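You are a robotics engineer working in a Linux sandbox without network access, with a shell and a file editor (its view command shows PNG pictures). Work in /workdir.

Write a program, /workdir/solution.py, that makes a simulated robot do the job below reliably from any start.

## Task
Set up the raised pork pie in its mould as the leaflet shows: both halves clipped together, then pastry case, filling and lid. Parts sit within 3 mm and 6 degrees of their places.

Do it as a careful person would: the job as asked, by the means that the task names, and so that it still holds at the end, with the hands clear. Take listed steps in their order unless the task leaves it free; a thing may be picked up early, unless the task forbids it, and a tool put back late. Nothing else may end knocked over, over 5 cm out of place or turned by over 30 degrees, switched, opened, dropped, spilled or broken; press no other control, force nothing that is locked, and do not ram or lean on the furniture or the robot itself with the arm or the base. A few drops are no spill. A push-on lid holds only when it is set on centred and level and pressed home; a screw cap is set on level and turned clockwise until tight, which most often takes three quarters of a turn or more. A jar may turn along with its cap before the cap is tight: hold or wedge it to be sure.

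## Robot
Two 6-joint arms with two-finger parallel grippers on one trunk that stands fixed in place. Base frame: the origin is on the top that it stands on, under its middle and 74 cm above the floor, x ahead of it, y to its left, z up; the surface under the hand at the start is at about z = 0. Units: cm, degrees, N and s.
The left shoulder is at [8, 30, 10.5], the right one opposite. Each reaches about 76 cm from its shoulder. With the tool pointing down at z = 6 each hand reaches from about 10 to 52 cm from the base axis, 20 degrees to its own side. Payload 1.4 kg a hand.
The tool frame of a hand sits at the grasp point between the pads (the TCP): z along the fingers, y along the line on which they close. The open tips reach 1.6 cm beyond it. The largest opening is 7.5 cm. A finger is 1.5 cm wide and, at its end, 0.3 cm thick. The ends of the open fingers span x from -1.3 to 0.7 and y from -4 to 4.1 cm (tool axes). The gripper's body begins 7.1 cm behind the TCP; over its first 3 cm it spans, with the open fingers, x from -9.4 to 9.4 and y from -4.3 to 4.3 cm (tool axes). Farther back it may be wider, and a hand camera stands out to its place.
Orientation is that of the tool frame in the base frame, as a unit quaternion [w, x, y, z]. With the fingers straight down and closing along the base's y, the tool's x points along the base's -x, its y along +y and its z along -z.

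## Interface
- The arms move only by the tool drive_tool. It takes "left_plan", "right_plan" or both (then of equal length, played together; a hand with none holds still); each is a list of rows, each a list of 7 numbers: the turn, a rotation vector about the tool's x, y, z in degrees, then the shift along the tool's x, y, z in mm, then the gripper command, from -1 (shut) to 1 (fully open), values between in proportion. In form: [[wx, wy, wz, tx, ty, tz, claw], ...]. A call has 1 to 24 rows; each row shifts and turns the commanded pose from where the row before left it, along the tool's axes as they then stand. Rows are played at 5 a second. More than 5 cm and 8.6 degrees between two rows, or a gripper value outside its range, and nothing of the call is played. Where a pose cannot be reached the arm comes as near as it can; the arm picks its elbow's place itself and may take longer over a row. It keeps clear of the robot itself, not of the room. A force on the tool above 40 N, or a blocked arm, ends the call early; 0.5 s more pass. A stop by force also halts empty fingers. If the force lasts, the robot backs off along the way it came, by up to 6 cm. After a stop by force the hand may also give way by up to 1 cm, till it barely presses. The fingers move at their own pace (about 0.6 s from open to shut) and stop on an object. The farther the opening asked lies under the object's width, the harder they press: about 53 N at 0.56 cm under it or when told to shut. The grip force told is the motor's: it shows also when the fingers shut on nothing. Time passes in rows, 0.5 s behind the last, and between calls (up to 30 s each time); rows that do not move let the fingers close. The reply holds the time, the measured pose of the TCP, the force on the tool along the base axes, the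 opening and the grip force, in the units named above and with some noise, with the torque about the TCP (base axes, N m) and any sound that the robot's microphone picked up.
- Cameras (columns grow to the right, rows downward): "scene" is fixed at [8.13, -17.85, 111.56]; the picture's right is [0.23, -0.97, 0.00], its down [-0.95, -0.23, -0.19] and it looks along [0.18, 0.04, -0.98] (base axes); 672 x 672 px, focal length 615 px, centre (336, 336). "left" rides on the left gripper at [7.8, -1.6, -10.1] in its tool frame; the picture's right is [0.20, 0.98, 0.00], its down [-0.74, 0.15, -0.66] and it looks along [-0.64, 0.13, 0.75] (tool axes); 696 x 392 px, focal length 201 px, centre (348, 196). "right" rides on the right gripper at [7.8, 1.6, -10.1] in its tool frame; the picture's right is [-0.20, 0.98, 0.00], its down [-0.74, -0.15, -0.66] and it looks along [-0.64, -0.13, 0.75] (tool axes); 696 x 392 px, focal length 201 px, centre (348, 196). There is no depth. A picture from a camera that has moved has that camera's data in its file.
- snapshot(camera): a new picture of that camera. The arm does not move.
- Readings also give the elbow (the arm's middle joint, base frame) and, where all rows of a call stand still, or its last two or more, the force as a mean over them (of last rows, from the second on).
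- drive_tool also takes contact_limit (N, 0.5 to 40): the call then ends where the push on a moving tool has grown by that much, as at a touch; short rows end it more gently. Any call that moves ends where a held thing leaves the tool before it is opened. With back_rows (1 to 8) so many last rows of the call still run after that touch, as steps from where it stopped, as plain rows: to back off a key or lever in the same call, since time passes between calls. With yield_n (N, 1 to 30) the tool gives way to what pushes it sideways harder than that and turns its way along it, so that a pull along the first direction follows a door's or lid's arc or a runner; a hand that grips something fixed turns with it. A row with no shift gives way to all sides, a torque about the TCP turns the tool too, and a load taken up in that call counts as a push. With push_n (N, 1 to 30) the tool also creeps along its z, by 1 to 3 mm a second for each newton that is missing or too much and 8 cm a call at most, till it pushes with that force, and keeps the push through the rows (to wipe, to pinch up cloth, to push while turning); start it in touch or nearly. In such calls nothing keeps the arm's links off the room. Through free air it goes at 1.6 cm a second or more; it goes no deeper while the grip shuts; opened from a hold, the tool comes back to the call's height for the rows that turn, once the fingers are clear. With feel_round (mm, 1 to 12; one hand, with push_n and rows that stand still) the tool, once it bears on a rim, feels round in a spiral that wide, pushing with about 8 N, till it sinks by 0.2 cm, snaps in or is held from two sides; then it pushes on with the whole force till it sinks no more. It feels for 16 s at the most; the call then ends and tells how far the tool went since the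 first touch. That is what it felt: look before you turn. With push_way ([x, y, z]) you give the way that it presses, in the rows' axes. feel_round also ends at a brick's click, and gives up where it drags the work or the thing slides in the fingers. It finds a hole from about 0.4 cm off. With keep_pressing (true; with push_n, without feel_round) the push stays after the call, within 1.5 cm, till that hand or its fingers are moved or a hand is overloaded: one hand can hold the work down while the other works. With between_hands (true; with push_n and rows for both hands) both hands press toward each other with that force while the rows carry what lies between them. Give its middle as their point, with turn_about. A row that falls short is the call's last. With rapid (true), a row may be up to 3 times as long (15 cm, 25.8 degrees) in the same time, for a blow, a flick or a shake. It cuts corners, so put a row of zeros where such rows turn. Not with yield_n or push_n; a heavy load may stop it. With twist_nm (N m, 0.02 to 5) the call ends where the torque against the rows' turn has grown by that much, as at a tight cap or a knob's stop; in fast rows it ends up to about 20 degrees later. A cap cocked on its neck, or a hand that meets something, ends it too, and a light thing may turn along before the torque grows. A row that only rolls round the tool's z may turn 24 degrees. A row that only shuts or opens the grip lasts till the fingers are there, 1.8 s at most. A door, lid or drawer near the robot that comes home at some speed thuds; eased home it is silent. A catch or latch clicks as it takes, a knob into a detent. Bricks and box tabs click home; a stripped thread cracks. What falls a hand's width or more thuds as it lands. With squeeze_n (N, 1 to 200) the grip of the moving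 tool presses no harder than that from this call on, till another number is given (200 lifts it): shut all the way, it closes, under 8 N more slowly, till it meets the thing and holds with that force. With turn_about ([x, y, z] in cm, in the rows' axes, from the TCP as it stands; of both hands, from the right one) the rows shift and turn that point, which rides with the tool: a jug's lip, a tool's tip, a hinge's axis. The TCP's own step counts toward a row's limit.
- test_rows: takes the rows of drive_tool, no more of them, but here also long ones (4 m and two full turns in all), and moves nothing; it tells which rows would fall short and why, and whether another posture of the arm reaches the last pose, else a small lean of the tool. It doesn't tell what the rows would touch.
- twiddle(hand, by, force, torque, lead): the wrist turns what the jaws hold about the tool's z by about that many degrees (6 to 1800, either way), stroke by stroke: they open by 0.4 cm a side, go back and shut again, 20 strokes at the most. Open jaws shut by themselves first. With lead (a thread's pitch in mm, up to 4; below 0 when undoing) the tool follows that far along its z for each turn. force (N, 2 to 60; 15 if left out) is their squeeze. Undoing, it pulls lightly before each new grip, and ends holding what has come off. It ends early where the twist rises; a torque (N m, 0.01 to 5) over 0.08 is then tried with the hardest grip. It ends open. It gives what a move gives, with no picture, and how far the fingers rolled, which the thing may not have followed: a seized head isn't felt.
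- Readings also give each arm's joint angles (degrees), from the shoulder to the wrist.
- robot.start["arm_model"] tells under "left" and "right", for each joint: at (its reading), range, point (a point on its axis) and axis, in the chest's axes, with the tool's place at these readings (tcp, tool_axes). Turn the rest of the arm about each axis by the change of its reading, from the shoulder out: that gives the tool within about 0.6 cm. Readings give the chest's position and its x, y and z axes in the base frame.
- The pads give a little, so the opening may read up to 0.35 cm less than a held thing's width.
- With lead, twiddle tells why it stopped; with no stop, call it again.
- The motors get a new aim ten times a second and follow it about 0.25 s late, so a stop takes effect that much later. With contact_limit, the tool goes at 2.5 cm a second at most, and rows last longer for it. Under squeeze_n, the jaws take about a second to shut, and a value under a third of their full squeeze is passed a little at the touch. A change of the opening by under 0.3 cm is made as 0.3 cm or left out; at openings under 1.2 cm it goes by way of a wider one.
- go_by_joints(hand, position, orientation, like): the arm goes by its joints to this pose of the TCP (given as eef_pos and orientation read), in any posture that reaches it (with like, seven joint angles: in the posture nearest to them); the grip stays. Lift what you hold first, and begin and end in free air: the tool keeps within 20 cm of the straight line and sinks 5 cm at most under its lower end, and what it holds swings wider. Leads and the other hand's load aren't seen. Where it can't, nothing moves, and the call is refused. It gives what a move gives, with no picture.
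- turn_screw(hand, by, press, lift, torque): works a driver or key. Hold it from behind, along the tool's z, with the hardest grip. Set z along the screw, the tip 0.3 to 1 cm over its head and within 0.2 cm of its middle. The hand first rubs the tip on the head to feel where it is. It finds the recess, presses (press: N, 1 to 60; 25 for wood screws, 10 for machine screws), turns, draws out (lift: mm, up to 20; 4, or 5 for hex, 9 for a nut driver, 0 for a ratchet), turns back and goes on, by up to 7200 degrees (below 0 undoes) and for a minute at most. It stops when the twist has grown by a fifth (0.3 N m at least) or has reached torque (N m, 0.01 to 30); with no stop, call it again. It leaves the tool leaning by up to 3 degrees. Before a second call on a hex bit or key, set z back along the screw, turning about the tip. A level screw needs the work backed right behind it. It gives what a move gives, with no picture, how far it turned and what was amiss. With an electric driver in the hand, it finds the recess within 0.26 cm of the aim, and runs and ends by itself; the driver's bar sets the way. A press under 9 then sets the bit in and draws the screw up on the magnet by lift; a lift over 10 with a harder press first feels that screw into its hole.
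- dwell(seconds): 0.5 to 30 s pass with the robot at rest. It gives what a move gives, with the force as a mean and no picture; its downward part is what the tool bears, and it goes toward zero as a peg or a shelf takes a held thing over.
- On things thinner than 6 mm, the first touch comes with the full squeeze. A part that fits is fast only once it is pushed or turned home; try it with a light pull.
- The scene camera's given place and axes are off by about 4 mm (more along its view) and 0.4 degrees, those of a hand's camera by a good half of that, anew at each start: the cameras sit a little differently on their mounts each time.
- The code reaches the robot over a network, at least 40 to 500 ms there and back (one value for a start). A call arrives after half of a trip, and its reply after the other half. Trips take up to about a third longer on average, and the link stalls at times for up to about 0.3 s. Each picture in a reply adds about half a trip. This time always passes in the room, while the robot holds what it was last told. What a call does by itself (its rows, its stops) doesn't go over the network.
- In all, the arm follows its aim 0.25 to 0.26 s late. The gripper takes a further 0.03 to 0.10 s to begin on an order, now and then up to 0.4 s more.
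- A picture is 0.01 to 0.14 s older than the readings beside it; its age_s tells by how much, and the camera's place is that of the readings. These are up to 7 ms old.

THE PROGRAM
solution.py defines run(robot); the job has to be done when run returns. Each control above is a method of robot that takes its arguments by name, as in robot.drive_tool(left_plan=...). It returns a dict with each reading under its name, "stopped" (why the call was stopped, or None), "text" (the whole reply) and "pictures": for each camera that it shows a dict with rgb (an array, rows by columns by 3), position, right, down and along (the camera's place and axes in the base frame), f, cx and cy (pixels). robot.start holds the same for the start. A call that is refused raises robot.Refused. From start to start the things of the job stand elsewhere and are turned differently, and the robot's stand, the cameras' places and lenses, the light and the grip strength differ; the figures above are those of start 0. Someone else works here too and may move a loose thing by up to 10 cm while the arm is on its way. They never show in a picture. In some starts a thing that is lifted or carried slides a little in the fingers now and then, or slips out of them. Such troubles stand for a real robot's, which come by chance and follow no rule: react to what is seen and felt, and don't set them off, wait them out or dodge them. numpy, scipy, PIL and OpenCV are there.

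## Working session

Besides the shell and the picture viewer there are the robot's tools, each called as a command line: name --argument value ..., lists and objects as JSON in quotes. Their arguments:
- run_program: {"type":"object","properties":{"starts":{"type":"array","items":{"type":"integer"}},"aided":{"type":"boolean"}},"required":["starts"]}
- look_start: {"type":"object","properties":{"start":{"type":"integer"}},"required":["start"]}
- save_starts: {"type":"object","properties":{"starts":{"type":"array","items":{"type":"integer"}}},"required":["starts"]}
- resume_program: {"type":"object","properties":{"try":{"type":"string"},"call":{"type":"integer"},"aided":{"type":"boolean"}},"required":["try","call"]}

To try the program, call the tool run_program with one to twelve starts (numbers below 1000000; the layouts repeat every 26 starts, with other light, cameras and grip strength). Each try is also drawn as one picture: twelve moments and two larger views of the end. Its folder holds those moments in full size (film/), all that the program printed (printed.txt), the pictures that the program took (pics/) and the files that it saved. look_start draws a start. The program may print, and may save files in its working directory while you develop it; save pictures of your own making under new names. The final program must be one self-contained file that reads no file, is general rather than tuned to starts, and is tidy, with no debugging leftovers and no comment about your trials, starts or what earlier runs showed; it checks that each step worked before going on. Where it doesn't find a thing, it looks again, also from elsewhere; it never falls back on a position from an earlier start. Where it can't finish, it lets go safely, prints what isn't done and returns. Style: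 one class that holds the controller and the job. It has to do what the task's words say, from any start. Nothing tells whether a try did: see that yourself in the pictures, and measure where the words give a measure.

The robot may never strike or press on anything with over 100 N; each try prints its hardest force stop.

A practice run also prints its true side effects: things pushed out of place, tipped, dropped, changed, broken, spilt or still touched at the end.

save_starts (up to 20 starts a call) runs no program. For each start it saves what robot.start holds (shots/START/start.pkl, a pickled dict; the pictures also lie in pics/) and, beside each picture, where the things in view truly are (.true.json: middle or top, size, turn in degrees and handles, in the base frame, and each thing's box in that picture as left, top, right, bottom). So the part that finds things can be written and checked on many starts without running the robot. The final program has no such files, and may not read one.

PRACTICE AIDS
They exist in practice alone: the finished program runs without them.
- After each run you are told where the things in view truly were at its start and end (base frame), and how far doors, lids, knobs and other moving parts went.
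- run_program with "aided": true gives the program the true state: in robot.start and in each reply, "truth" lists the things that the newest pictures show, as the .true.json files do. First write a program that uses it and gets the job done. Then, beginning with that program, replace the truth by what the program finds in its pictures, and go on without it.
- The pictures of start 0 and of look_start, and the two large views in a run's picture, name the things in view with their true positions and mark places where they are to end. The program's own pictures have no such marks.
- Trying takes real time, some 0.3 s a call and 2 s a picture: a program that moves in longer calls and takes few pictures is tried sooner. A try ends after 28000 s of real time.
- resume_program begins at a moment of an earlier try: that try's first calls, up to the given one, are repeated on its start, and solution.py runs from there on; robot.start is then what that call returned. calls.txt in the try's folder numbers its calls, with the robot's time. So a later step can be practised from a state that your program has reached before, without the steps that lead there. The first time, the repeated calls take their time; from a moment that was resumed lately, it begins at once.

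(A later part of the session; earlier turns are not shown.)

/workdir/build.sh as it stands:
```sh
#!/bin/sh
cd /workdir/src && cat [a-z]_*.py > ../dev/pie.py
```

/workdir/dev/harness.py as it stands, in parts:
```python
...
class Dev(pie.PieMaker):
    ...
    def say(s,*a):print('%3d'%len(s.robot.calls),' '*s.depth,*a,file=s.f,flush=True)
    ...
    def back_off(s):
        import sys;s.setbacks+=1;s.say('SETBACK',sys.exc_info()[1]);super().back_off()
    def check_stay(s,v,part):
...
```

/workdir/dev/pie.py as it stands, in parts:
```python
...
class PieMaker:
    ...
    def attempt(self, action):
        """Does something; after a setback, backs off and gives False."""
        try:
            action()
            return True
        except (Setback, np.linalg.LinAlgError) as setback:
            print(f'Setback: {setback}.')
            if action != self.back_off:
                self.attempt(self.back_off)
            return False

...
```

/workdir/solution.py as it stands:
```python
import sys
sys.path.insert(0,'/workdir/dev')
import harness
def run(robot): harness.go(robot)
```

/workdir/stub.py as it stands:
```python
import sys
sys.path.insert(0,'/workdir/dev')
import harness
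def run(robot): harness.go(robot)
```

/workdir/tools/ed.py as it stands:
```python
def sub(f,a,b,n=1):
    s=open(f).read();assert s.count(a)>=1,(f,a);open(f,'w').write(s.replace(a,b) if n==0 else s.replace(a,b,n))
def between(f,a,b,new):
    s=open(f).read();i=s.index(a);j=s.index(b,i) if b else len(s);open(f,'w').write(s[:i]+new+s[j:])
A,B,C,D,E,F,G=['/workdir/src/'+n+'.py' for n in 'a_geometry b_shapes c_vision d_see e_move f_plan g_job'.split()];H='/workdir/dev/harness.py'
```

```bash
cd /workdir; awk '$1>=330 && $1<=420' runs/056_start232/dev.log | sed -E 's/ base [0-9.]+\/.*//' | cut -c1-150 | head -100; grep -n "^LID = " -A6 src/b_shapes.py; sed -n '/def feel_down/,/^    def /p' src/e_move.py
```

```text
330   glide r 1 [ 34. -52.   5.] miss [0.02 0.14 0.16]
331  look r fix 0.16 brd 0.85 lid 0.46/0.9[20.04 -0.60 -0.2] e(-0.1 -0.0 0.0 -0 0/0)
332   nudge J2 0.47(-0.06) J4 -0.36(+0.29) J5 0.63(-0.25) J6 0.00(-0.17)
333  look r fix 0.05 brd 0.85 lid 0.46/0.9[20.02 -0.59 -0.1] e(-0.1 -0.0 0.0 -0 0/0)
334  fingers 0 -> 1.63 3.6 N
335   glide r 1 [ 34. -52.   9.] miss [ 0.04 -0.03 -0.35]
336  look r fix 0.09 brd 0.86 held 0.42 at [20.17 -0.68 3.42|-0.3 0.1 -0.3] e(-0.0 -0.0 0.0 -0 1/1) Fz-1.4
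338   glide r 3 [ 34. -32.  12.] miss [ 0.05 -0.05  0.05]
339  look r fix 0.39 brd 0.86 held 0.41 at [0.05 -0.37 7.72|0.0 0.6 0.8] e(-0.2 0.1 0.0 1 1/0) Fz-0.4
340   glide r 1 [ 34. -32.  12.] miss [0.05 0.05 0.17]
341  look r fix 0.03 brd 0.86 held 0.43 at [-0.11 0.03 7.03|1.3 0.1 0.4] e(-0.2 0.1 0.0 0 1/1) Fz-0.1
342   nudge J2 0.30(-0.31) J3 0.00(+0.21) J4 0.00(-0.39) J5 0.18(-0.01)
343   nudge J3 0.00(+0.18) J4 0.25(-0.39) J5 0.15(+0.07)
344   nudge J4 0.19(+0.14)
345  look r fix 0.09 brd 0.86 held 0.43 at [-0.04 -0.12 6.83|1.0 -0.5 0.2] e(-0.1 0.1 0.0 0 1/1) Fz-0.7
346   nudge J3 0.00(-0.22) J4 -0.23(-0.03)
347   nudge J4 0.28(+0.12) J6 0.45(-0.30)
348   nudge J4 -0.22(-0.28) J5 -0.24(+0.02) J6 0.00(+0.33)
349  look r fix 0.06 brd 0.86 held 0.44 at [-0.16 0.11 6.82|1.2 -0.1 0.1] e(-0.2 0.1 0.0 1 1/1) Fz0.0
350   nudge J4 0.22(-0.03) J5 0.35(+0.11)
351  look r fix 0.04 brd 0.85 held 0.42 at [-0.00 0.04 6.82|1.2 -0.6 -0.3] e(-0.2 0.1 0.0 1 1/1) Fz-1.0
352   nudge J4 0.12(+0.11) J5 -0.11(+0.17)
353   nudge J4 -0.23(+0.20) J5 -0.27(+0.04)
354  look r fix 0.03 brd 0.85 held 0.41 at [-0.05 -0.02 6.80|1.1 -0.5 -0.3] e(-0.1 0.1 0.0 1 1/1) Fz-1.3
355   nudge J2 2.33(-0.33) J3 0.00(+0.23)
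356  look r fix 0.11 brd 0.86 held 0.33 at [-0.05 -0.33 6.16|-3.1 -1.4 -0.3] e(-0.3 0.1 0.3 1 3/2) Fz-0.7 SLID[-0.04 0.00 -0.30|-0.0 -0.0 -0.0]
357   nudge J2 -1.50(-0.08)
358  look r fix 0.09 brd 0.85 held 0.38 at [-0.06 -0.10 6.62|1.4 -1.2 0.4] e(-0.2 0.1 0.0 1 2/3) Fz-0.2 SLID[0.04 -0.00 0.25|0.0 0.0 -0.0]
359   nudge J2 -0.57(+0.10) J4 -0.18(+0.16) J6 0.00(-0.25)
360   nudge J3 -0.14(+0.27) J6 0.61(+0.33)
361   nudge J2 -0.33(-0.04) J3 0.00(+0.16) J4 -0.28(-0.09)
362  look r fix 0.05 brd 0.86 held 0.42 at [-0.12 -0.01 6.80|2.3 -1.2 -1.0] e(-0.2 0.1 0.0 -0 3/3) Fz-0.3
363   nudge J2 -0.18(+0.16) J4 -0.08(+0.22) J6 -0.98(+0.31)
364  look r fix 0.02 brd 0.86 held 0.40 at [-0.05 -0.04 6.86|2.3 -1.4 -0.5] e(-0.2 0.1 0.1 0 3/3) Fz-0.8
365   nudge J2 2.46(-0.28)
366  look r fix 0.12 brd 0.86 held 0.32 at [-0.06 -0.27 6.21|-2.2 -1.7 -0.8] e(-0.3 0.1 0.3 0 3/3) Fz-1.1 SLID[-0.05 0.00 -0.30|-0.0 -0.0 0.0]
367   nudge J2 -1.49(-0.30)
368  look r fix 0.11 brd 0.87 held 0.38 at [-0.07 -0.05 6.77|1.9 -1.8 -0.7] e(-0.2 0.1 0.1 0 3/4) Fz0.4 SLID[0.05 -0.00 0.25|-0.0 0.0 -0.0]
369   nudge J1 -1.01(+0.18) J3 -0.36(-0.06) J5 -1.68(-0.18) J6 -1.31(-0.04)
370   nudge J1 0.00(+0.20) J5 0.43(+0.20)
371  look r fix 0.05 brd 0.86 held 0.40 at [-0.12 0.09 6.87|2.3 -0.6 0.2] e(-0.2 0.1 0.1 0 2/4) Fz0.4
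372   nudge J2 2.46(-0.40) J3 0.00(+0.34)
373  look r fix 0.13 brd 0.86 held 0.33 at [-0.16 -0.27 6.17|-2.2 -0.4 0.8] e(-0.3 0.2 0.3 2 2/2) Fz-0.1 SLID[-0.04 -0.00 -0.30|-0.0 0.0 -0.0]
374   nudge J2 -1.49(+0.03) J3 0.00(-0.23)
375  look r fix 0.10 brd 0.86 held 0.43 at [-0.05 0.14 6.62|3.6 -1.9 -0.4] e(-0.2 0.1 0.0 1 4/4) Fz0.1 SLID[0.08 0.00 0.29|-0.0 -4.0 0.0]
376   nudge J1 -0.34(+0.14) J2 2.18(-0.13) J3 -2.98(+0.11) J4 3.42(-0.23) J5 -0.42(-0.11)
377   nudge J2 0.05(+0.11) J4 0.11(-0.34) J5 0.32(-0.06)
378   nudge J2 -0.11(+0.12) J4 0.31(+0.15) J5 0.00(+0.23) J6 -0.56(+0.05)
379  look r fix 0.10 brd 0.86 held 0.41 at [-0.01 -0.19 6.92|0.8 -0.9 -0.1] e(-0.2 0.1 0.0 -0 1/2) Fz-0.2
380   nudge J3 0.00(+0.17) J4 -0.15(-0.23) J6 0.44(-0.20)
381  look r fix 0.03 brd 0.86 held 0.39 at [0.03 -0.05 6.90|1.3 -1.6 -0.5] e(-0.2 0.1 0.1 0 2/2) Fz-1.4
382   nudge J4 0.14(+0.11) J5 -0.20(+0.05)
383  look r fix 0.04 brd 0.86 held 0.40 at [-0.06 -0.16 6.91|0.7 -1.0 -0.5] e(-0.2 0.1 0.1 0 1/2) Fz-0.7
384   nudge J2 2.57(-0.03)
385  look r fix 0.11 brd 0.86 held 0.29 at [-0.11 -0.45 6.12|-5.3 0.1 -0.6] e(-0.3 0.1 0.3 0 5/1) Fz-0.1 SLID[-0.08 -0.00 -0.33|0.0 4.0 -0.0]
386   nudge J2 -1.50(+0.02) J4 0.00(+0.21)
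387  look r fix 0.09 brd 0.86 held 0.35 at [-0.11 -0.52 6.74|-4.0 -0.5 -0.7] e(-0.3 0.1 0.3 0 4/1) Fz-0.6
388   glide r 1 [ 34. -32.  11.] miss [-0.07 -0.05 -0.06]
389  look r fix 0.24 brd 0.86 held 0.34 at [0.03 -0.11 6.62|0.6 -0.4 0.1] e(-0.3 0.2 0.3 1 1/5) Fz0.3
390   nudge J1 0.00(-0.19) J2 -0.58(+0.03) J4 -0.17(+0.23) J5 0.00(-0.42)
391   nudge J4 -0.21(-0.19) J5 0.24(-0.53)
392   nudge J4 0.13(+0.11) J5 0.55(+0.02) J6 0.00(+0.17)
393  look r fix 0.02 brd 0.85 held 0.32 at [0.00 -0.01 6.85|1.5 0.0 0.2] e(-0.3 0.2 0.4 1 1/6) Fz-1.0
394   nudge J5 0.31(+0.12) J6 0.52(+0.01)
395  look r fix 0.01 brd 0.86 held 0.35 at [0.12 -0.03 6.84|1.3 -0.4 -0.4] e(-0.4 0.2 0.3 1 1/6) Fz-0.2
396   nudge J2 2.40(-0.47) J3 0.00(+0.17)
397  look r fix 0.15 brd 0.85 held 0.35 at [0.20 0.03 6.27|3.0 -3.1 -1.3] e(-0.3 0.2 0.5 1 4/10) Fz1.1 SLID[0.01 0.00 -0.26|-0.0 -4.0 -0.0]
398   nudge J2 -1.48(-0.12) J4 0.00(+0.20) J6 0.00(+0.22)
399  look r fix 0.14 brd 0.86 held 0.38 at [0.22 0.09 6.91|7.4 -4.3 -2.1] e(-0.4 0.2 0.4 -0 9/13) Fz-0.4 SLID[0.05 0.00 0.04|-0.0 -4.0 -0.0]
400   glide r 1 [ 34. -32.  11.] miss [ 0.05 -0.05 -0.04]
401  look r fix 0.30 brd 0.86 held 0.35 at [-0.19 0.11 7.15|1.4 -0.3 0.0] e(-0.3 0.2 0.4 0 1/6) Fz-1.5
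402   nudge J2 0.55(-0.20) J4 0.20(-0.14)
403  look r fix 0.04 brd 0.86 held 0.36 at [-0.18 0.01 6.98|0.6 -0.3 0.2] e(-0.4 0.2 0.5 0 1/5) Fz-0.8
404   nudge J1 0.00(+0.18) J2 2.71(-0.13) J3 0.00(-0.57) J4 0.00(+0.53)
405   nudge J1 0.00(-0.24) J2 1.32(-0.43) J3 0.00(-0.37) J4 0.00(+0.28)
406  look r fix 0.24 brd 0.85 held 0.30 at [-0.20 0.06 6.04|-1.7 0.6 0.8] e(-0.4 0.3 0.4 4 2/8) Fz2.3
407   nudge J1 0.00(+0.16) J2 -1.48(+0.19)
408  look r fix 0.14 brd 0.86 held 0.31 at [-0.23 0.02 6.47|-0.5 1.0 0.6] e(-0.5 0.3 0.5 4 1/11) Fz0.0
408  SETBACK the pastry lid does not go in
409   glide r 1 [ 34. -32.  17.] miss [0.01 0.03 0.01]
411   glide r 3 [ 40. -47.   7.] miss [-0.09  0.15 -0.14]
412  look r fix 0.93 brd 0.86 held 0.29 at [14.48 6.37 3.16|6.1 -4.5 -11.1] e(-0.4 0.2 0.6 3 7/13) Fz0.0 SLID[0.11 0.00 0.03|-0.0 -8.0 0.0]
413   glide r 1 [ 41. -47.   5.] miss [ 0.02 -0.14  0.16]
414  look r fix 0.50 brd 0.86 held 0.32 at [15.50 6.57 1.25|10.1 -8.0 -12.4] e(-0.3 0.2 0.6 -0 13/6) Fz-1.1 SLID[0.16 0.00 0.12|-0.0 -12.0 -0.0]
415   nudge J2 1.00(-0.07) J3 0.00(-0.21) J4 0.00(+0.23)
416  fingers 3.1 -> 3.07 0.1 N
417   glide r 1 [ 41. -47.   8.] miss [ 0.06 -0.08 -0.11]
419   glide r 3 [-11. -51.  16.] miss [-0.08  0.08 -0.11]
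420  DOUBT stay clip
420  stock
420  take clip right 1.3 [-0.61 0.00 5.38|0.0 -10.0 0.0] TRUE-UP [  9.   5. 111.  63. -10. -78.]
349:LID = kind('pastry lid', lid_mesh(), is_pastry,
350-           grips=[grip for across in (90, 30, 150)
351-                  for grip in pinches((0, 0, 2.8), across, 1.2, 1.9, 4)],
352-           squeeze=3, mouth=0.7, drop=0.2, leeway=0.1, play=(0.03, 0.03, 0.06, 1.5, 1.5, 2),
353-           tolerance=(0.19, 4.5))
354-
    def feel_down(self, hand, goal, presses):
        """Dips past a goal, farther each time while the load stays high; gives how high that is."""
        for press in presses:
            self.dip(hand, self.height_over(hand, goal) + press)
            if self.height_over(hand, goal) < 0.2:
                break
        return self.height_over(hand, goal)

    def set_fingers(self, hand, opening, rows=2, **options):
```

```bash
cd /workdir; awk 'length>100{print FILENAME": "FNR}' dev/pie.py; wc -l dev/pie.py; grep -n "^class \|^import\|^from" dev/pie.py; grep -n "open(\|pickle\|truth\|imwrite\|TODO\|XXX\|debug" dev/pie.py; python3 - <<'EOF'
import ast,re,collections
src=open('/workdir/dev/pie.py').read();t=ast.parse(src)
words=collections.Counter(re.findall(r'[A-Za-z_]\w*',src))
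for n in ast.walk(t):
    if isinstance(n,ast.FunctionDef):
        if words[n.name]<2:print('unused def',n.name)
        st={m.id for m in ast.walk(n) if isinstance(m,ast.Name) and isinstance(m.ctx,ast.Store)}|{a.arg for a in n.args.args}
        ld={m.id for m in ast.walk(n) if isinstance(m,ast.Name) and isinstance(m.ctx,ast.Load)}
        u=st-ld-{'_','self'}
        if u:print(n.name,u)
for n in t.body:
    if isinstance(n,ast.Assign):
        for m in ast.walk(n.targets[0]):
            if isinstance(m,ast.Name) and words[m.id]<2:print('unused',m.id)
EOF
grep -n "#" dev/pie.py | cut -c1-150
```

```text
2405 dev/pie.py
7:import itertools
8:import math
9:from types import SimpleNamespace as Record
11:import cv2
12:import numpy as np
13:from scipy.spatial import ConvexHull
14:from scipy.spatial.transform import Rotation
908:class Setback(Exception):
912:class PieMaker:
unused def __init__
17:# ---------------------------------------------------------------- poses
122:# ---------------------------------------------------------------- arms
124:# Joints: turret, shoulder, elbow, wrist pitch, wrist side, wrist roll.
127:FRICTION = np.array([0.27, 0.5, 0.55, 0.35, 0.3, 0.4])  # how far a joint trails its aim
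128:RUN_UP = 0.6  # a joint that sticks makes no turn shorter than this
224:# ---------------------------------------------------------------- shapes
397:WIDEST = 7.5  # opening of the fingers
578:# ---------------------------------------------------------------- pictures
876:# ---------------------------------------------------------------- the job
878:PEGS = [shift(13, -9.5, BOARD_TOP), shift(-13, -9.5, BOARD_TOP)]  # on the board, as the clips stand
879:PLATE, BOSS, REST = 0.3, 0.4, 0.8  # heights of the base's plate, the boss on it and the lid's rest
889:PLACES = {HALF.name: shift(z=PLATE), CLIP.name: shift(x=6.15, z=PLATE),  # on the base, or opposite
892:BERTHS = (100, 115, 130)  # bearings at which an arm may be parked
893:RESTING = (0.6, 0.6, 0.03, 0.4, 0.4, 8)  # spreads of a pose: cm along and degrees about x, y, z
902:SURE, LIKELY = 0.3, 0.37  # ratings from which a thing counts as seen: where expected, and anywhere
903:EXACT = (1.5, 1, 1)  # edge searches: their reach in pixels, round by round
921:        self.tried_grips = []  # on the part that is next
922:        self.mirages = []  # (kind, place) of what a closer look did not bear out
951:    # ------------------------------------------------------------ seeing
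1422:    # ------------------------------------------------------------ moving
1585:    # ------------------------------------------------------------ keeping clear
1709:    # ------------------------------------------------------------ planning
1947:    # ------------------------------------------------------------ handling
2064:            if floor < 0.3:  # any higher, it has met the boss
2228:        if sort is LID:  # its soft chimney may have sat nearer to one finger; both now centre it
2263:    # ------------------------------------------------------------ the steps
```

```bash
cd /workdir; sed -n 1,40p dev/pie.py; grep -n "print(" dev/pie.py
```

```text
"""Sets up a raised pork pie: two mould halves, two clips, pastry case, filling and lid.

Things are found by laying the outlines of their shapes on the edges in the pictures. Each
picture from a hand also locates that hand over the red board, which corrects the arm's
readings. Lengths are in cm, angles in degrees, and a pose is a 4 x 4 matrix.
"""
import itertools
import math
from types import SimpleNamespace as Record

import cv2
import numpy as np
from scipy.spatial import ConvexHull
from scipy.spatial.transform import Rotation


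# ---------------------------------------------------------------- poses

UP = np.array([0, 0, 1.0])


def rot(vector):
    return cv2.Rodrigues(np.radians(np.asarray(vector, float)))[0]


def rotvec(pose):
    return np.degrees(Rotation.from_matrix(pose[:3, :3]).as_rotvec())


def frame(position=(0, 0, 0), turn=None):
    pose = np.eye(4)
    pose[:3, 3] = position
    if turn is not None:
        pose[:3, :3] = rot(turn)
    return pose


def spin(x=0, y=0, z=0):
    return frame(turn=(x, y, z))

1203:            print(f'The {part.kind.name} seems to have left its place.')
2238:            print('The {} is {:.1f} cm and {:.0f} degrees off its place.'.format(
2303:            print(f'The {part.kind.name} was let go in its place, and shows nowhere else.')
2381:            print(f'Setback: {setback}.')
2401:        print(f'Not in place: {left}.' if left else 'The pie is set up.')
```

```bash
cd /workdir; cat src/e_move.py src/f_plan.py
```

```text
    # ------------------------------------------------------------ moving

    @staticmethod
    def rows_through(hand, aims):
        poses = [tool_at(hand.arm, aim) for aim in [hand.aim, *aims]]
        steps = [inv(before) @ after for before, after in zip(poses, poses[1:])]
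        claw = 2 * hand.opening / WIDEST - 1
        return [[*rotvec(step).tolist(), *(10 * step[:3, 3]).tolist(), claw] for step in steps]

    def play(self, hand, aims, **options):
        """Drives a hand through joint aims, a row for each."""
        aims = np.clip(aims, JOINT_LOW + 1, JOINT_HIGH - 1)
        rows = self.rows_through(hand, aims)
        for first in range(0, len(rows), 24):
            try:
                reply = self.robot.drive_tool(**{hand.side + '_plan': rows[first:first + 24]},
                                              **options)
            except self.robot.Refused as refusal:
                raise Setback(f'a move was refused: {refusal}') from None
            hand.aim = aims[min(first + 24, len(aims)) - 1]
            for each in self.hands:
                self.take_readings(each, reply)
            stop = reply['stopped'] or ''
            if stop or 'short by' in reply['text'] or np.abs(hand.read - hand.aim).max() > 10:
                hand.aim = hand.read - hand.sag
            if hand.part and ('left the tool' in stop or hand.width < 0.5 * hand.grip.width):
                lost = self.leave_hand(hand)
                lost.pose = None
                raise Setback(f'the {lost.kind.name} has slipped out')
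            if 'left the tool' in stop:
                self.play(hand, aims[norm(aims - hand.aim).argmin():], **options)
                return
            if stop:
                raise Setback(f'a move was stopped: {stop}')

    @staticmethod
    def leave_hand(hand):
        """Notes that the held part has left the fingers here, and gives it."""
        part, hand.part = hand.part, None
        part.pose = part.left_at = hand.pose @ hand.hold
        part.fell = None
        return part

    def arrive(self, hand, aims, target, way, free):
        """Plays aims that bring joints to a target; in free air, notes how far off they stop."""
        steps, last = [], hand.aim
        for aim in aims + [aims[-1], aims[-1], aims[-1] - 0.5 * way * FRICTION]:
            distance, angle = apart(tool_at(hand.arm, last), tool_at(hand.arm, aim))
            steps += list(np.linspace(last, aim, 2 + int(max(distance / 4.4, angle / 7.6)))[1:])
            last = aim
        self.play(hand, steps)
        if free:
            in_range = (aims[-1] > JOINT_LOW + 1) & (aims[-1] < JOINT_HIGH - 1)
            sag = hand.sag + 0.7 * (in_range & (np.abs(way) > 0.95)) * (hand.read - target)
            hand.sag = np.clip(sag, hand.usual_sag - 0.7, hand.usual_sag + 0.7)

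    def glide(self, hand, *goals, pace=2.5, free=True, offset=None):
        """Moves the tool through poses at about `pace` cm a row, leading each joint's friction.

        On the way, the offset of the hand's readings goes over into the one that is given.
        """
        targets, leads, start, descent = [], [], hand.pose, (hand.pose - goals[-1])[2, 3]
        for goal in goals:
            turn = joints_for(hand.arm, goal) - joints_for(hand.arm, start)
            distance, angle = apart(start, goal)
            shares = eased(max(distance, max(angle, *np.abs(turn)) / 1.9), pace,
                           1.15 if pace < 1.5 else 1.6)
            way = np.tanh(turn / 0.4)
            targets += [joints_for(hand.arm, pose)
                        for pose in poses_between(hand.arm, start, goal, shares)]
            leads += [way * FRICTION] * len(shares)
            start = goal
        offset = hand.offset if offset is None else offset
        targets = targets - np.linspace(hand.offset, offset, len(targets))
        self.arrive(hand, list(targets - hand.sag + leads), targets[-1], way, free)
        self.locate(hand, tool_at(hand.arm, hand.read + offset))
        if descent > 0.5 and (hand.pose - goals[-1])[2, 3] > 1.6:
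            hand.sag = hand.usual_sag
            raise Setback('something is in the way')

    def move_to(self, hand, goal, pace):
        """Glides to a near pose, leaning the tool if that is out of reach."""
        self.glide(hand, within_reach(hand.arm, goal, margin=0), pace=pace)

    @staticmethod
    def key_points(hand, pose):
        """Where it matters with the tool at this pose: the held part's foot, or the fingertips."""
        if not hand.part:
            return apply(pose, [(1.5, 0, 1), (-2.5, 0, 1), (0, 2, 1), (0, -2, 1), (0, 0, -5)])
        long, wide, _ = hand.part.kind.mesh.size / 2
        points = [(long, 0, 0), (-long, 0, 0), (0, wide, 0), (0, -wide, 0), (0, 0, 6)]
        return apply(pose @ hand.hold, hand.part.kind.mesh.middle * (1, 1, 0) + points)

    def misses(self, hand, pose, goal, tolerance):
        """Errors of the key points, in tolerances; these are given as (level, height)."""
        errors = self.key_points(hand, goal) - self.key_points(hand, pose)
        return errors * np.outer((1, 1, 1, 1, 0.3), 1 / np.array(tolerance)[[0, 0, 1]])

    def joint_effects(self, hand, pose, tolerance=(1, 1)):
        """What a degree of each joint does to the key points, in tolerances."""
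        turned = [tool_at(hand.arm, joints_for(hand.arm, pose) + 0.1 * one) for one in np.eye(6)]
        return 10 * np.stack([self.misses(hand, pose, tool, tolerance) for tool in turned], axis=-1)

    def best_turn(self, hand, goal, tolerance, choices):
        """The turn of the first choice of joints that comes close to the goal, else of the last."""
        misses = self.misses(hand, hand.pose, goal, tolerance).ravel()
        effects = self.joint_effects(hand, hand.pose, tolerance).reshape(-1, 6)
        for joints in map(list, choices):
            turn = np.zeros(6)
            turn[joints] = np.linalg.lstsq(effects[:, joints], misses, rcond=None)[0]
            if norm((misses - effects @ turn).reshape(-1, 3)).max() < 0.6:
                break
        return turn

    def nudge(self, hand, turn, away=UP, free=True, run_up=RUN_UP):
        """Turns some joints a little. Each comes in from the side that lies `away` from harm.

        With no such side, they turn straight from where they are.
        """
        clearing = -turn if away is None else away @ self.joint_effects(hand, hand.pose)[:4].mean(0)
        way = np.where(clearing > 0.03, -1, 1) * (np.abs(turn) > 0.08)
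        back = np.minimum(turn * way, 0) - RUN_UP - FRICTION
        start = np.where((way != 0) & (turn * way < run_up), hand.read + way * back - hand.sag,
                         hand.aim)
        end = start + way * (np.maximum(way * (hand.read + turn - hand.sag - start), 0) + FRICTION)
        aims = [*np.linspace(hand.aim, start, 3)[1:],
                *np.linspace(start, end, 3 + int(np.abs(end - start).max() / 0.6))]
        self.arrive(hand, aims, hand.read + turn, way, free)

    def settle(self, hand, goal, tolerance, away=UP):
        """Brings the tool to a near pose by the readings, with as few joints as will do."""
        choices = sorted((joints for size in range(1, 7)
                          for joints in itertools.combinations(range(6), size)),
                         key=lambda joints: sum((3, 2, 2.5, 1, 1, 0.5)[i] for i in joints))
        for _ in range(3):
            if norm(self.misses(hand, hand.pose, goal, tolerance)).max() < 1:
                return
            self.nudge(hand, self.best_turn(hand, goal, tolerance, choices), away)

    def short_of(self, hand, goal, step, joints):
        """The pose from which these joints alone shift the key points by `step` to the goal."""
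        turn = np.zeros(6)
        effects = self.joint_effects(hand, goal)[:4].mean(0)
        turn[joints] = np.linalg.lstsq(effects[:, joints], step, rcond=0.1)[0]
        return tool_at(hand.arm, joints_for(hand.arm, goal) - turn)

    def dip(self, hand, depth, run_up=RUN_UP):
        """Lowers the tool by the shoulder alone, which keeps it from straying sideways."""
        turn = self.best_turn(hand, shift(z=-depth) @ hand.pose, (1, 0.02), [SHOULDER])
        self.nudge(hand, turn, free=depth < 0, run_up=run_up)

    def feel_down(self, hand, goal, presses):
        """Dips past a goal, farther each time while the load stays high; gives how high that is."""
        for press in presses:
            self.dip(hand, self.height_over(hand, goal) + press)
            if self.height_over(hand, goal) < 0.2:
                break
        return self.height_over(hand, goal)

    def set_fingers(self, hand, opening, rows=2, **options):
        hand.opening = min(opening, WIDEST)
        self.play(hand, [hand.aim] * rows, **options)

    # ------------------------------------------------------------ keeping clear

    def obstacles(self, hand, leave_out=()):
        """Points on everything that this hand has to keep clear of."""
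        clouds = [apply(part.pose, part.kind.points) for part in self.standing(leave_out)]
        clouds += [apply(self.board, BOARD_POINTS), POLE_POINTS]
        other = self.other(hand)
        *links, tool = links_at(other.arm, other.read + other.offset)
        clouds += [apply(link, LINK_POINTS) for link in links[:2]] + [other.arm.foot + FOOT_POINTS]
        clouds.append(apply(tool @ shift(x=-1, z=-26), LINK_POINTS * (1.8, 1, 1)))
        return np.vstack(clouds)

    def clearance(self, hand, tool, opening, obstacles):
        """The least gap between the hand and the obstacles, the top and the leaflet behind."""
        low, high = hand_boxes(opening)
        corners = apply(tool, np.vstack([np.where(pick, low, high)
                                         for pick in itertools.product((0, 1), repeat=3)]))
        along, behind, height = apply(inv(self.board), corners).T
        to_leaflet = (17.2 + 0.36 * height - behind)[np.abs(along) < 28].min(initial=3)
        elbow = links_at(hand.arm, joints_for(hand.arm, tool))[1][:3, 3]
        return min(box_gap(low, high, apply(inv(tool), obstacles)), to_leaflet,
                   (height - self.ground(corners)).min(), norm(elbow[:2]) - 9)

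    def spares_itself(self, hand, tool, margin):
        """Whether the hand stays off its own arm and foot. Near cases are put to the robot."""
        arm, away = hand.arm, unit((tool[:3, 3] - hand.arm.foot) * (1, 1, 0))
        tool = frame(-margin * away) @ tool
        if not -1.4 < self_gap(arm, tool) < 2.2:
            return self_gap(arm, tool) > 0
        outside = within_reach(arm, frame(12 * away + 3 * UP) @ tool)
        way = poses_between(arm, hand.pose, outside, (0.33, 0.66, 1))
        aims = [joints_for(arm, pose) - hand.offset - hand.sag
                for pose in [*way, self.backed_off(tool, 2.5), tool]]
        rows = self.rows_through(hand, np.clip(aims, JOINT_LOW + 1, JOINT_HIGH - 1))
        try:
            return 'short' not in self.robot.test_rows(**{hand.side + '_plan': rows})['text']
        except self.robot.Refused:
            return False

    def load_clearance(self, mesh, pose, obstacles):
        """The least gap between a carried part and the obstacles or the top."""
        corners = apply(pose, mesh.corners)
        low, high = mesh.corners.min(0, keepdims=True), mesh.corners.max(0, keepdims=True)
        return min(box_gap(low, high, apply(inv(pose), obstacles)),
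                   (corners[:, 2] - self.ground(corners)).min())

    def travel(self, hand, goal):
        """Goes to a pose over the lowest way that is clear."""
        obstacles, arm, opening = self.obstacles(hand), hand.arm, max(hand.width, hand.opening)

        def raised(pose, height, radius=None):
            pose = shift(z=max(0, height - pose[2, 3])) @ pose
            if radius:
                pose[:2, 3] = arm.foot[:2] + radius * unit((pose[:3, 3] - arm.foot)[:2])
            return clear_of_itself(arm, pose)

        def room_along(way):
            least = math.inf
            for start, end in zip(way, way[1:]):
                shares = np.linspace(0, 1, 3 + int(np.dot(apart(start, end), (0.5, 0.12))))
                for pose in poses_between(arm, start, end, shares):
                    least = min(least, 1.3 + 0.2 * slack(arm, pose), 0.05 + self_gap(arm, pose) / 2,
                                self.clearance(hand, pose, opening, obstacles))
                    if hand.part:
                        load = pose @ hand.hold
                        least = min(least, self.load_clearance(hand.mesh, load, obstacles))
                    if least < 0.3:
                        return least
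            return least

        floor, best, most = min(hand.pose[2, 3], goal[2, 3], 25) if hand.part else 12.5, None, 0.3
        for height, radius in itertools.product(np.arange(floor, 26, 1.5), (None, 27)):
            way = [raised(hand.pose, height), raised(goal, height)]
            if radius:
                way[1:1] = raised(hand.pose, height, radius), raised(goal, height, radius)
            room = room_along(way)
            if room > most:
                best, most = [hand.pose, *way, goal], room
            if room > 1.2:
                break
        if best is None:
            raise Setback('there is no clear way')
        stops = [end for start, end in zip(best, best[1:]) if sum(apart(start, end)) > 0.1]
        if stops:
            self.sweep(hand, stops)

    def sweep(self, hand, stops):
        self.glide(hand, *stops, pace=2 if hand.part else 3.5,
                   offset=self.expected_offset(hand, stops[-1]))
        hand.usual_sag = hand.sag

    @staticmethod
    def expected_offset(hand, goal):
        """How the readings will be off at a far pose, by how they were off in like postures."""
        if not hand.sightings:
            return hand.offset
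        read = joints_for(hand.arm, goal) - hand.offset
        reads, offsets, errors = map(np.array, zip(*hand.sightings))
        weights = (8 + norm((reads - read) * (1, 1, 1, 0.5, 0.5, 0.3))) ** -4
        pose = tool_at(hand.arm, read + np.average(offsets, 0, weights))
        shifted = tool_at(hand.arm, read)[:3, 3] + np.average(errors, 0, weights)
        pose[:3, 3] = (pose[:3, 3] + shifted) / 2
        return joints_for(hand.arm, pose) - read

    @staticmethod
    def beside_foot(hand, bearing):
        """A pose high over the top, swung outward from straight ahead by the bearing."""
        turn = (0, 0, bearing * np.sign(hand.arm.foot[1]))
        return frame(hand.arm.foot, turn) @ shift(x=27, z=6) @ POINTING_DOWN

    def choose_berth(self, hand, view):
        """Finds where a parked arm hides least of the top from the scene camera."""
        spots = apply(self.board, [(x, y, 2) for x in range(-36, 37, 3) for y in range(-21, 22, 3)])

        def merit(bearing):
            covers = self.arm_covers(hand, joints_for(hand.arm, self.beside_foot(hand, bearing)))
            return in_sight(view, spots, covers).sum() - 0.01 * bearing

        hand.berth = self.beside_foot(hand, max(BERTHS, key=merit))

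    def park(self, hand):
        if apart(hand.pose, hand.berth)[0] > 5:
            self.travel(hand, hand.berth)

    # ------------------------------------------------------------ planning

    def placed(self, sort):
        return [part for part in self.parts if part.kind is sort and part.placed]

    def unlocked(self, *sorts):
        """The placed parts of these kinds, but for halves that are held by both clips."""
        return [part for sort in sorts for part in self.placed(sort)
                if sort is not HALF or len(self.placed(CLIP)) < 2]

    def middle_of(self, poses):
        """The mean place and heading of things that lie in line with the base, at its foot."""
        poses = [inv(self.base.pose) @ pose for pose in poses]
        turn = np.mean([(heading(pose) + 90) % 180 - 90 for pose in poses])
        return self.base.pose @ frame(np.mean(poses, axis=0)[:3, 3] * (1, 1, 0), (0, 0, turn))

    def seats(self, part):
        """The poses at which a part goes in, given how the parts before it stand."""
        sort = part.kind
        guides = self.placed(HALF) if sort in (CLIP, CASE) else [self.base] + (
            self.placed(HALF) * 2 if sort is HALF else self.placed(CASE))
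        middle = self.middle_of([guide.pose for guide in guides or [self.base]])
        seats = [middle @ spin(z=turn) @ PLACES[sort.name] for turn in (0, 180)]
        rivals = [other for other in self.standing([part])
                  if other.kind is sort and self.is_at_mould(other)]
        return [seat for seat in seats if all(apart(seat, other.pose)[1] > 90 for other in rivals)]

    def place_near(self, sort, pose):
        """The leaflet's place for a thing that is near it."""
        return min((self.base.pose @ spin(z=turn) @ PLACES[sort.name] for turn in (0, 180)),
                   key=lambda place: apart(place, pose)[1])

    def misfit(self, part):
        """How far a part's middle is from its place, and how far it is turned."""
        middle = frame(part.kind.mesh.middle)
        return apart(self.place_near(part.kind, part.pose) @ middle, part.pose @ middle)

    @staticmethod
    def strain(hand, poses, margin):
        """A cost for working near the joints' limits; infinite within the margin of one."""
        least = math.inf
        for pose in poses:
            least = min(least, slack(hand.arm, pose))
            if least < margin:
                return math.inf
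        return 25 / (least + 1)

    def seat_strain(self, hand, sort, hold, seat, margin=5):
        heights = (sort.mouth + 0.8, sort.drop)
        return self.strain(hand, (shift(z=up) @ seat @ inv(hold) for up in heights), margin)

    @staticmethod
    def way_out(tool):
        """The steepest way up along the faces of the fingers."""
        return unit(UP - tool[2, 1] * tool[:3, 1])

    def backed_off(self, tool, distance):
        return frame(distance * self.way_out(tool)) @ tool

    @staticmethod
    def drawn_back(tool):
        """A tool that lies on its side, drawn level off what it has held."""
        return frame(-4 * unit(tool[:3, 2] * (1, 1, 0))) @ tool

    def takes(self, pose, grips, margin=5, rolls=(0, -7, 7, -14, 14)):
        """The reachable ways to take hold of a part at this pose, the best first."""
        takes = []
        for hand, grip in itertools.product(self.hands, grips):
            for roll in rolls:
                on_part = grip.pose @ frame((0, 0, 1), (roll, 0, 0)) @ shift(z=-1)
                tool = pose @ on_part
                if tool[2, 2] > -0.4:
                    break
                cost = self.strain(hand, (tool, self.backed_off(tool, 2.5)), margin)
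                if cost < math.inf:
                    tries = sum(grip is one for one in self.tried_grips)
                    cost += grip.cost + (roll / 3) ** 2 + tries ** 2
                    takes.append(Record(hand=hand, grip=grip, on_part=on_part, cost=cost,
                                        seat=None, truing=False))
                    break
        return sorted(takes, key=lambda take: take.cost)

    def has_room(self, hand, tool, opening, obstacles, gap=0.3):
        return all(self.clearance(hand, self.backed_off(tool, up), opening, obstacles) > gap
                   for up in (0, 2.5)) and self.spares_itself(hand, tool, 2 * gap)

    def ways_to_seat(self, part, pose, margin=5, **choice):
        """The takes from which the part can go straight to a seat, the best first.

        The nearer seat is preferred: what is not carried across the mould cannot fall into it.
        """
        sort, seats, ways = part.kind, self.seats(part), []
        for take in self.takes(pose, sort.grips, margin, **choice):
            for seat in seats:
                cost = (take.cost + 0.5 * apart(pose, seat)[0]
                        + self.seat_strain(take.hand, sort, inv(take.grip.pose), seat, margin))
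                if cost < math.inf:
                    ways.append(Record(**{**vars(take), 'cost': cost, 'seat': seat}))
        return sorted(ways, key=lambda way: way.cost)

    def free_spots(self, part, obstacles):
        """Places on the board where the part can stand for a while, roomy and near ones first."""
        spots = apply(self.board, [(x, y, BOARD_TOP) for x in range(-24, 25, 3)
                                   for y in range(-12, 13, 3)])
        upright = obstacles[(obstacles[:, 2] > BOARD_TOP + 0.2) & (obstacles[:, 2] < 12), :2]
        room = np.array([norm(upright - spot[:2]).min() for spot in spots])
        order = np.argsort(0.15 * norm(spots - part.pose[:3, 3]) - np.minimum(room, 10))
        return [spots[i] for i in order if room[i] > part.kind.mesh.size[1] / 2 + 1.5]

    def stopovers(self, part, hand, grip, hold):
        """Poses to stand a held part at, each with the pose to let it go at."""
        sort, obstacles = part.kind, self.obstacles(hand, [part])
        upright = obstacles[obstacles[:, 2] > BOARD_TOP + 0.2]
        low, high = sort.mesh.corners.min(0, keepdims=True), sort.mesh.corners.max(0, keepdims=True)
        by_its_ends = grip.rest is None and abs(hold[1, 2]) > 0.8
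        lean = -math.copysign(sort.topple, hold[2, 1]) if by_its_ends else 0
        extra, gap = (0.7, 0.1) if by_its_ends else (2, 0.4 if grip.rest is None else 0.1)
        stance = (np.eye(4) if grip.rest is None else grip.rest) @ frame(-sort.mesh.middle)
        for spot, yaw in itertools.product(self.free_spots(part, obstacles), range(0, 360, 20)):
            rest = set_on(sort.mesh, frame(spot, (0, 0, yaw)) @ stance, spot[2])
            release = set_on(sort.mesh, rest @ spin(x=lean), spot[2] + 0.2 * by_its_ends)
            tool = release @ inv(hold)
            leaving = shift(z=2) @ (self.drawn_back(tool) if by_its_ends else tool)
            if (self.strain(hand, (tool, shift(z=2) @ tool), 7) < math.inf
                    and slack(hand.arm, leaving) > 2
                    and self.on_level_ground(sort, rest, 0.8 if sort is HALF else 1.8)
                    and box_gap(low, high, apply(inv(rest), upright)) > 1.5
                    and self.has_room(hand, tool, grip.width + extra, obstacles, gap)):
                yield rest, release

    def on_level_ground(self, sort, pose, margin):
        spokes = sort.mesh.corners - sort.mesh.middle
        points = sort.mesh.corners + margin * unit(spokes * (1, 1, 0))
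        return np.ptp(self.ground(apply(pose, points))) == 0

    def is_roomy(self, take, pose, obstacles, gap=0.3):
        return self.has_room(take.hand, pose @ take.on_part, take.grip.opening,
                             obstacles[take.hand.side], gap)

    def straight_way(self, part, pose, obstacles, **choice):
        """The best take from which a part at this pose can go straight to a seat, or None."""
        sort = part.kind
        for way in self.ways_to_seat(part, pose, **choice):
            tool = shift(z=sort.drop) @ way.seat @ way.grip.pose
            gap = self.clearance(way.hand, tool, way.grip.width + 0.8, obstacles[way.hand.side])
            if (gap > 0.05 and self.is_roomy(way, pose, obstacles)
                    and self.spares_itself(way.hand, tool, 0.5)):
                return way
        return None

    def good_stopover(self, part, hand, grip, hold):
        """A pose to let the held part go at, from which it can be taken to its seat; or None."""
        obstacles = {each.side: self.obstacles(each, [part]) for each in self.hands}
        for rest, release in self.stopovers(part, hand, grip, hold):
            if (self.straight_way(part, rest, obstacles, margin=8, rolls=(0,)) if grip.rest is None
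                    else any(self.is_roomy(take, rest, obstacles, 0.1)
                             for take in self.takes(rest, part.kind.lying_grips, 12, (0,)))):
                return release
        return None

    def tell_ends_apart(self, part):
        """Takes a lying part to have fallen away from where it stood, or else off the board."""
        centre = apply(part.pose, part.kind.centre)
        if part.fell is None and part.left_at is not None:
            part.fell = unit(centre - apply(part.left_at, part.kind.mesh.middle * (1, 1, 0)))
        elif part.fell is None:
            place = apply(inv(self.board), centre)[:2]
            axis = np.argmax(np.abs(place) - (28, 14))
            part.fell = self.board[:3, axis] * np.sign(place[axis])
        poses = [part.pose @ twin @ flip for twin in part.kind.twins for flip in part.kind.flips]
        part.pose = max(poses, key=lambda pose: pose[:3, 2] @ part.fell + 2 * pose[2, 1])
        part.fell = part.pose[:3, 2]

    def stands_plainly(self, part):
        """Whether it is sure how a part stands. The filling's outline tells little of its tilt."""
        return part.kind is not FILLING or (is_flat(part.pose)
                                            and self.on_level_ground(FILLING, part.pose, 0.8))

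    def can_be_trued(self, part):
        """Whether fingers can push a part home. A half that is perched or offset is lifted anew."""
        if not self.is_down(part):
            return False
        along, _, up = (inv(self.place_near(part.kind, part.pose)) @ part.pose)[:3, 3]
        return part.kind is not HALF or bool(self.placed(CLIP)) or (abs(along) < 0.3 and up < 0.2)

    def truing_take(self, part, obstacles):
        """The take at a part's place whose fingers best push it there as they shut; or None.

        Two halves are pinched together by their flanges, so that neither shoves the other.
        """
        paired = part.kind is HALF and all(self.is_down(half) for half in self.parts[:2])
        grips = FLANGE_GRIPS if paired else part.kind.grips
        place = self.place_near(part.kind, part.pose)
        error = apply(part.pose - place, part.kind.centre)

        def cost(take):
            askew = norm(np.cross(error, (place @ take.on_part)[:3, 1]))
            return take.cost + 30 * askew + 0.15 * apart(take.hand.pose, place)[0]

        for take in sorted(self.takes(place, grips, rolls=(0,)), key=cost):
            if self.is_roomy(take, place, obstacles, 0.1):
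                take.truing = True
                return take
        return None

    def choose_take(self, part):
        """How to take a part: for its seat if that can be, else for a stopover; or None."""
        sort = part.kind
        obstacles = {hand.side: self.obstacles(hand, [part]) for hand in self.hands}
        if self.can_be_trued(part):
            return self.truing_take(part, obstacles)
        if tilt(part.pose) > 55:
            self.tell_ends_apart(part)
            grips = sort.lying_grips + sort.turning_grips
        else:
            way = self.stands_plainly(part) and self.straight_way(part, part.pose, obstacles)
            if way:
                return way
            grips = sort.grips + sort.spare_grips
        for margin, gap in ((5, 0.2), (2, 0.05)):
            for take in self.takes(part.pose, grips, margin):
                if self.is_roomy(take, part.pose, obstacles, gap) and self.good_stopover(
                        part, take.hand, take.grip, inv(take.grip.pose)) is not None:
                    return take
        return None

    def lookout(self, part, take):
        """The hand to look at a part with, and its pose: over the take, if there is one."""
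        if take:
            hand, pose = take.hand, self.backed_off(part.pose @ take.on_part, 6)
        else:
            centre = apply(part.pose, part.kind.centre)
            hand = min(self.hands, key=lambda hand: norm(centre - hand.arm.foot))
            x, y, _ = centre - hand.arm.foot
            pose = (frame(hand.arm.foot, (0, 0, math.degrees(math.atan2(y, x))))
                    @ shift(x=np.clip(math.hypot(x, y), 20, 52), z=2) @ POINTING_DOWN)
        return hand, clear_of_itself(hand.arm, pose)
```

```bash
cd /workdir; PYTHONPATH=tools python3 - <<'EOF'
from ed import *
sub(G,'''        """Does something; after a setback, backs off and gives False."""''','''        """Does something; after a setback or any other error, backs off and gives False."""''')
sub(G,'''        except (Setback, np.linalg.LinAlgError) as setback:''','''        except Exception as setback:''')
EOF
./build.sh; grep -n "Abort\|class .*Exception\|raise " dev/harness.py; cp stub.py solution.py
```

```text
23:    class Refused(Exception):pass
27:            if s.i>=len(s.log):raise SystemExit('end of log')
29:            if m!=n or k.get('camera')!=k0.get('camera'):raise SystemExit(f'diverged at {s.i}')
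105:        if s.setbacks>=s.cfg.get('max',7):raise RuntimeError('too many setbacks')
106:        if s.cfg.get('until') and s.to_do() and nm(s.next_part())==s.cfg['until']:raise RuntimeError('far enough')
```

```bash
cd /workdir; sed -i "105,106s/RuntimeError/SystemExit/" dev/harness.py; sed -n '100,125p' dev/harness.py | cut -c1-200
```

```text
        if k and s.cfg.get(k) and tilt(hand.pose@hand.hold)<30 and hand.grip.rest is None and any(hand.grip is g for g in hand.part.kind.grips):
            s.cfg[k]-=1;s.inject=s.rng.uniform(*s.cfg.get('frac',(.3,1)))
        super().sweep(hand,stops)
    inject=0
    def step(s):
        if s.setbacks>=s.cfg.get('max',7):raise SystemExit('too many setbacks')
        if s.cfg.get('until') and s.to_do() and nm(s.next_part())==s.cfg['until']:raise SystemExit('far enough')
        super().step()
    setbacks=0
    def hunt(s,part):
        s.say('HUNT',nm(part));s.setbacks+=2;super().hunt(part)
    def facing_fit(s,v,part,pose):
        r=super().facing_fit(v,part,pose);s.say(' facing','x',r.pose[:3,0].round(1),'z',r.pose[:3,2].round(1),'s%.2f'%r.support);return r
    def play(s,hand,aims,**k):
        if s.inject:
            aims=aims[:max(4,int(len(aims)*s.inject))];s.say('INJECT',nm(hand.part),'%.2f'%s.inject);s.inject=0;s.setbacks-=1
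            if len(aims)%24 in(1,2):aims=aims[:-2]
            s.robot.drop=[len(aims),min(1,(hand.grip.width+1.5)/3.75-1)]
            try:super().play(hand,aims,**k)
            finally:hand.aim=np.clip(aims[-1],JOINT_LOW+1,JOINT_HIGH-1)
        super().play(hand,aims,**k)
        for line in s.robot.last['text'].split('\n'):
            if any(w in line.lower() for w in('sound','heard','microphone','short','click','thud')):s.say('!!',line[:200])
def go(robot,out='.',main=None):
    r=Rec(robot);m=Dev(r,out)
    try:main(m) if main else m.run()
```

```bash
cd /workdir; sed -n '126,132p' dev/harness.py | cut -c1-200; sed -i '126s/except Exception/except BaseException/' dev/harness.py; python3 - <<'EOF'
s=open('/workdir/dev/harness.py').read()
s=s.replace("import sys;s.setbacks+=1;s.say('SETBACK',sys.exc_info()[1]);","import sys;s.setbacks+=1;e=sys.exc_info()[1];s.say('SETBACK',e,'' if e is None or isinstance(e,Setback) else 'BUG '+traceback.format_exc());")
open('/workdir/dev/harness.py','w').write(s)
EOF
grep -n "BUG\|BaseException" dev/harness.py | cut -c1-120; cd dev; python3 -c "import harness"
```

```text
    except Exception as e:
        m.say(traceback.format_exc());print('FAILED',repr(e)[:300])
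    finally:
        if not isinstance(robot,Replay):pickle.dump((r.start,r.calls),open(out+'/calls.pkl','wb'))
        pickle.dump(m.states,open(out+'/states.pkl','wb'))
90:        import sys;s.setbacks+=1;e=sys.exc_info()[1];s.say('SETBACK',e,'' if e is None or isinstance(e,Setback) else 
126:    except BaseException as e:
```

run_program --starts '[211,152]' --aided true

```text
start 211: the program ran to its end; ended at 1225 s after 411 calls; force stops 0; side effects: none; picture: runs/057_start211/film.png
truly, at the start (base frame, cm): mould half middle [25.1, 0.3, 4.1], turned -43.0 degrees; mould half middle [38.7, -3.2, 4.1], turned -92.0 degrees; mould clip middle [24.5, -35.0, 4.3], turned -90.0 degrees; pastry case middle [44.9, -34.2, 4.3], turned -161.0 degrees; pork filling middle [25.6, -52.3, 2.7], turned 173.0 degrees; pastry lid middle [33.5, -42.0, 3.7], turned -90.0 degrees; mould base middle [34.0, -22.0, 1.9], turned -90.0 degrees; red prep board middle [34.0, -22.0, 1.8], turned -90.0 degrees; pork pie leaflet middle [62.4, -24.7, 13.3], turned -87.0 degrees
truly, at the end (base frame, cm): mould half middle [32.0, -21.6, 4.4], turned 90.0 degrees; mould half middle [35.5, -21.8, 4.4], turned -90.0 degrees; mould clip middle [33.7, -15.5, 4.6], turned 90.0 degrees; mould clip middle [33.7, -27.9, 4.6], turned -90.0 degrees; pastry case middle [33.8, -21.8, 5.0], turned -90.0 degrees; pastry lid middle [33.9, -21.8, 8.6], turned -89.0 degrees
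Setback: the mould half cannot be reached.
Setback: the mould half cannot be reached.
Setback: the mould half is not where it was.
Setback: the mould half cannot be reached.
The mould clip seems to have left its place.
Setback: the pork filling has slipped out.
The pie is set up.

start 152: the program ran to its end; ended at 696 s after 284 calls; force stops 0; side effects: none; picture: runs/057_start152/film.png
truly, at the start (base frame, cm): mould half middle [25.7, 4.2, 4.1], turned 167.0 degrees; mould half middle [45.9, -12.1, 4.1], turned 80.0 degrees; mould clip middle [24.5, -9.0, 4.3], turned -90.0 degrees; mould clip middle [24.5, -35.0, 4.3], turned -90.0 degrees; pastry case middle [46.6, -30.8, 4.3], turned 90.0 degrees; pork filling middle [28.0, -54.2, 2.3], turned -1.0 degrees; pastry lid middle [33.5, -42.0, 3.7], turned -90.0 degrees
truly, at the end (base frame, cm): mould half middle [32.2, -22.0, 4.4], turned 90.0 degrees; mould clip middle [33.9, -15.9, 4.6], turned 90.0 degrees; mould clip middle [33.9, -28.0, 4.6], turned -90.0 degrees; pastry case middle [33.9, -22.0, 5.0], turned -90.0 degrees; pastry lid middle [34.1, -22.0, 8.6], turned -90.0 degrees
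The pie is set up.
```

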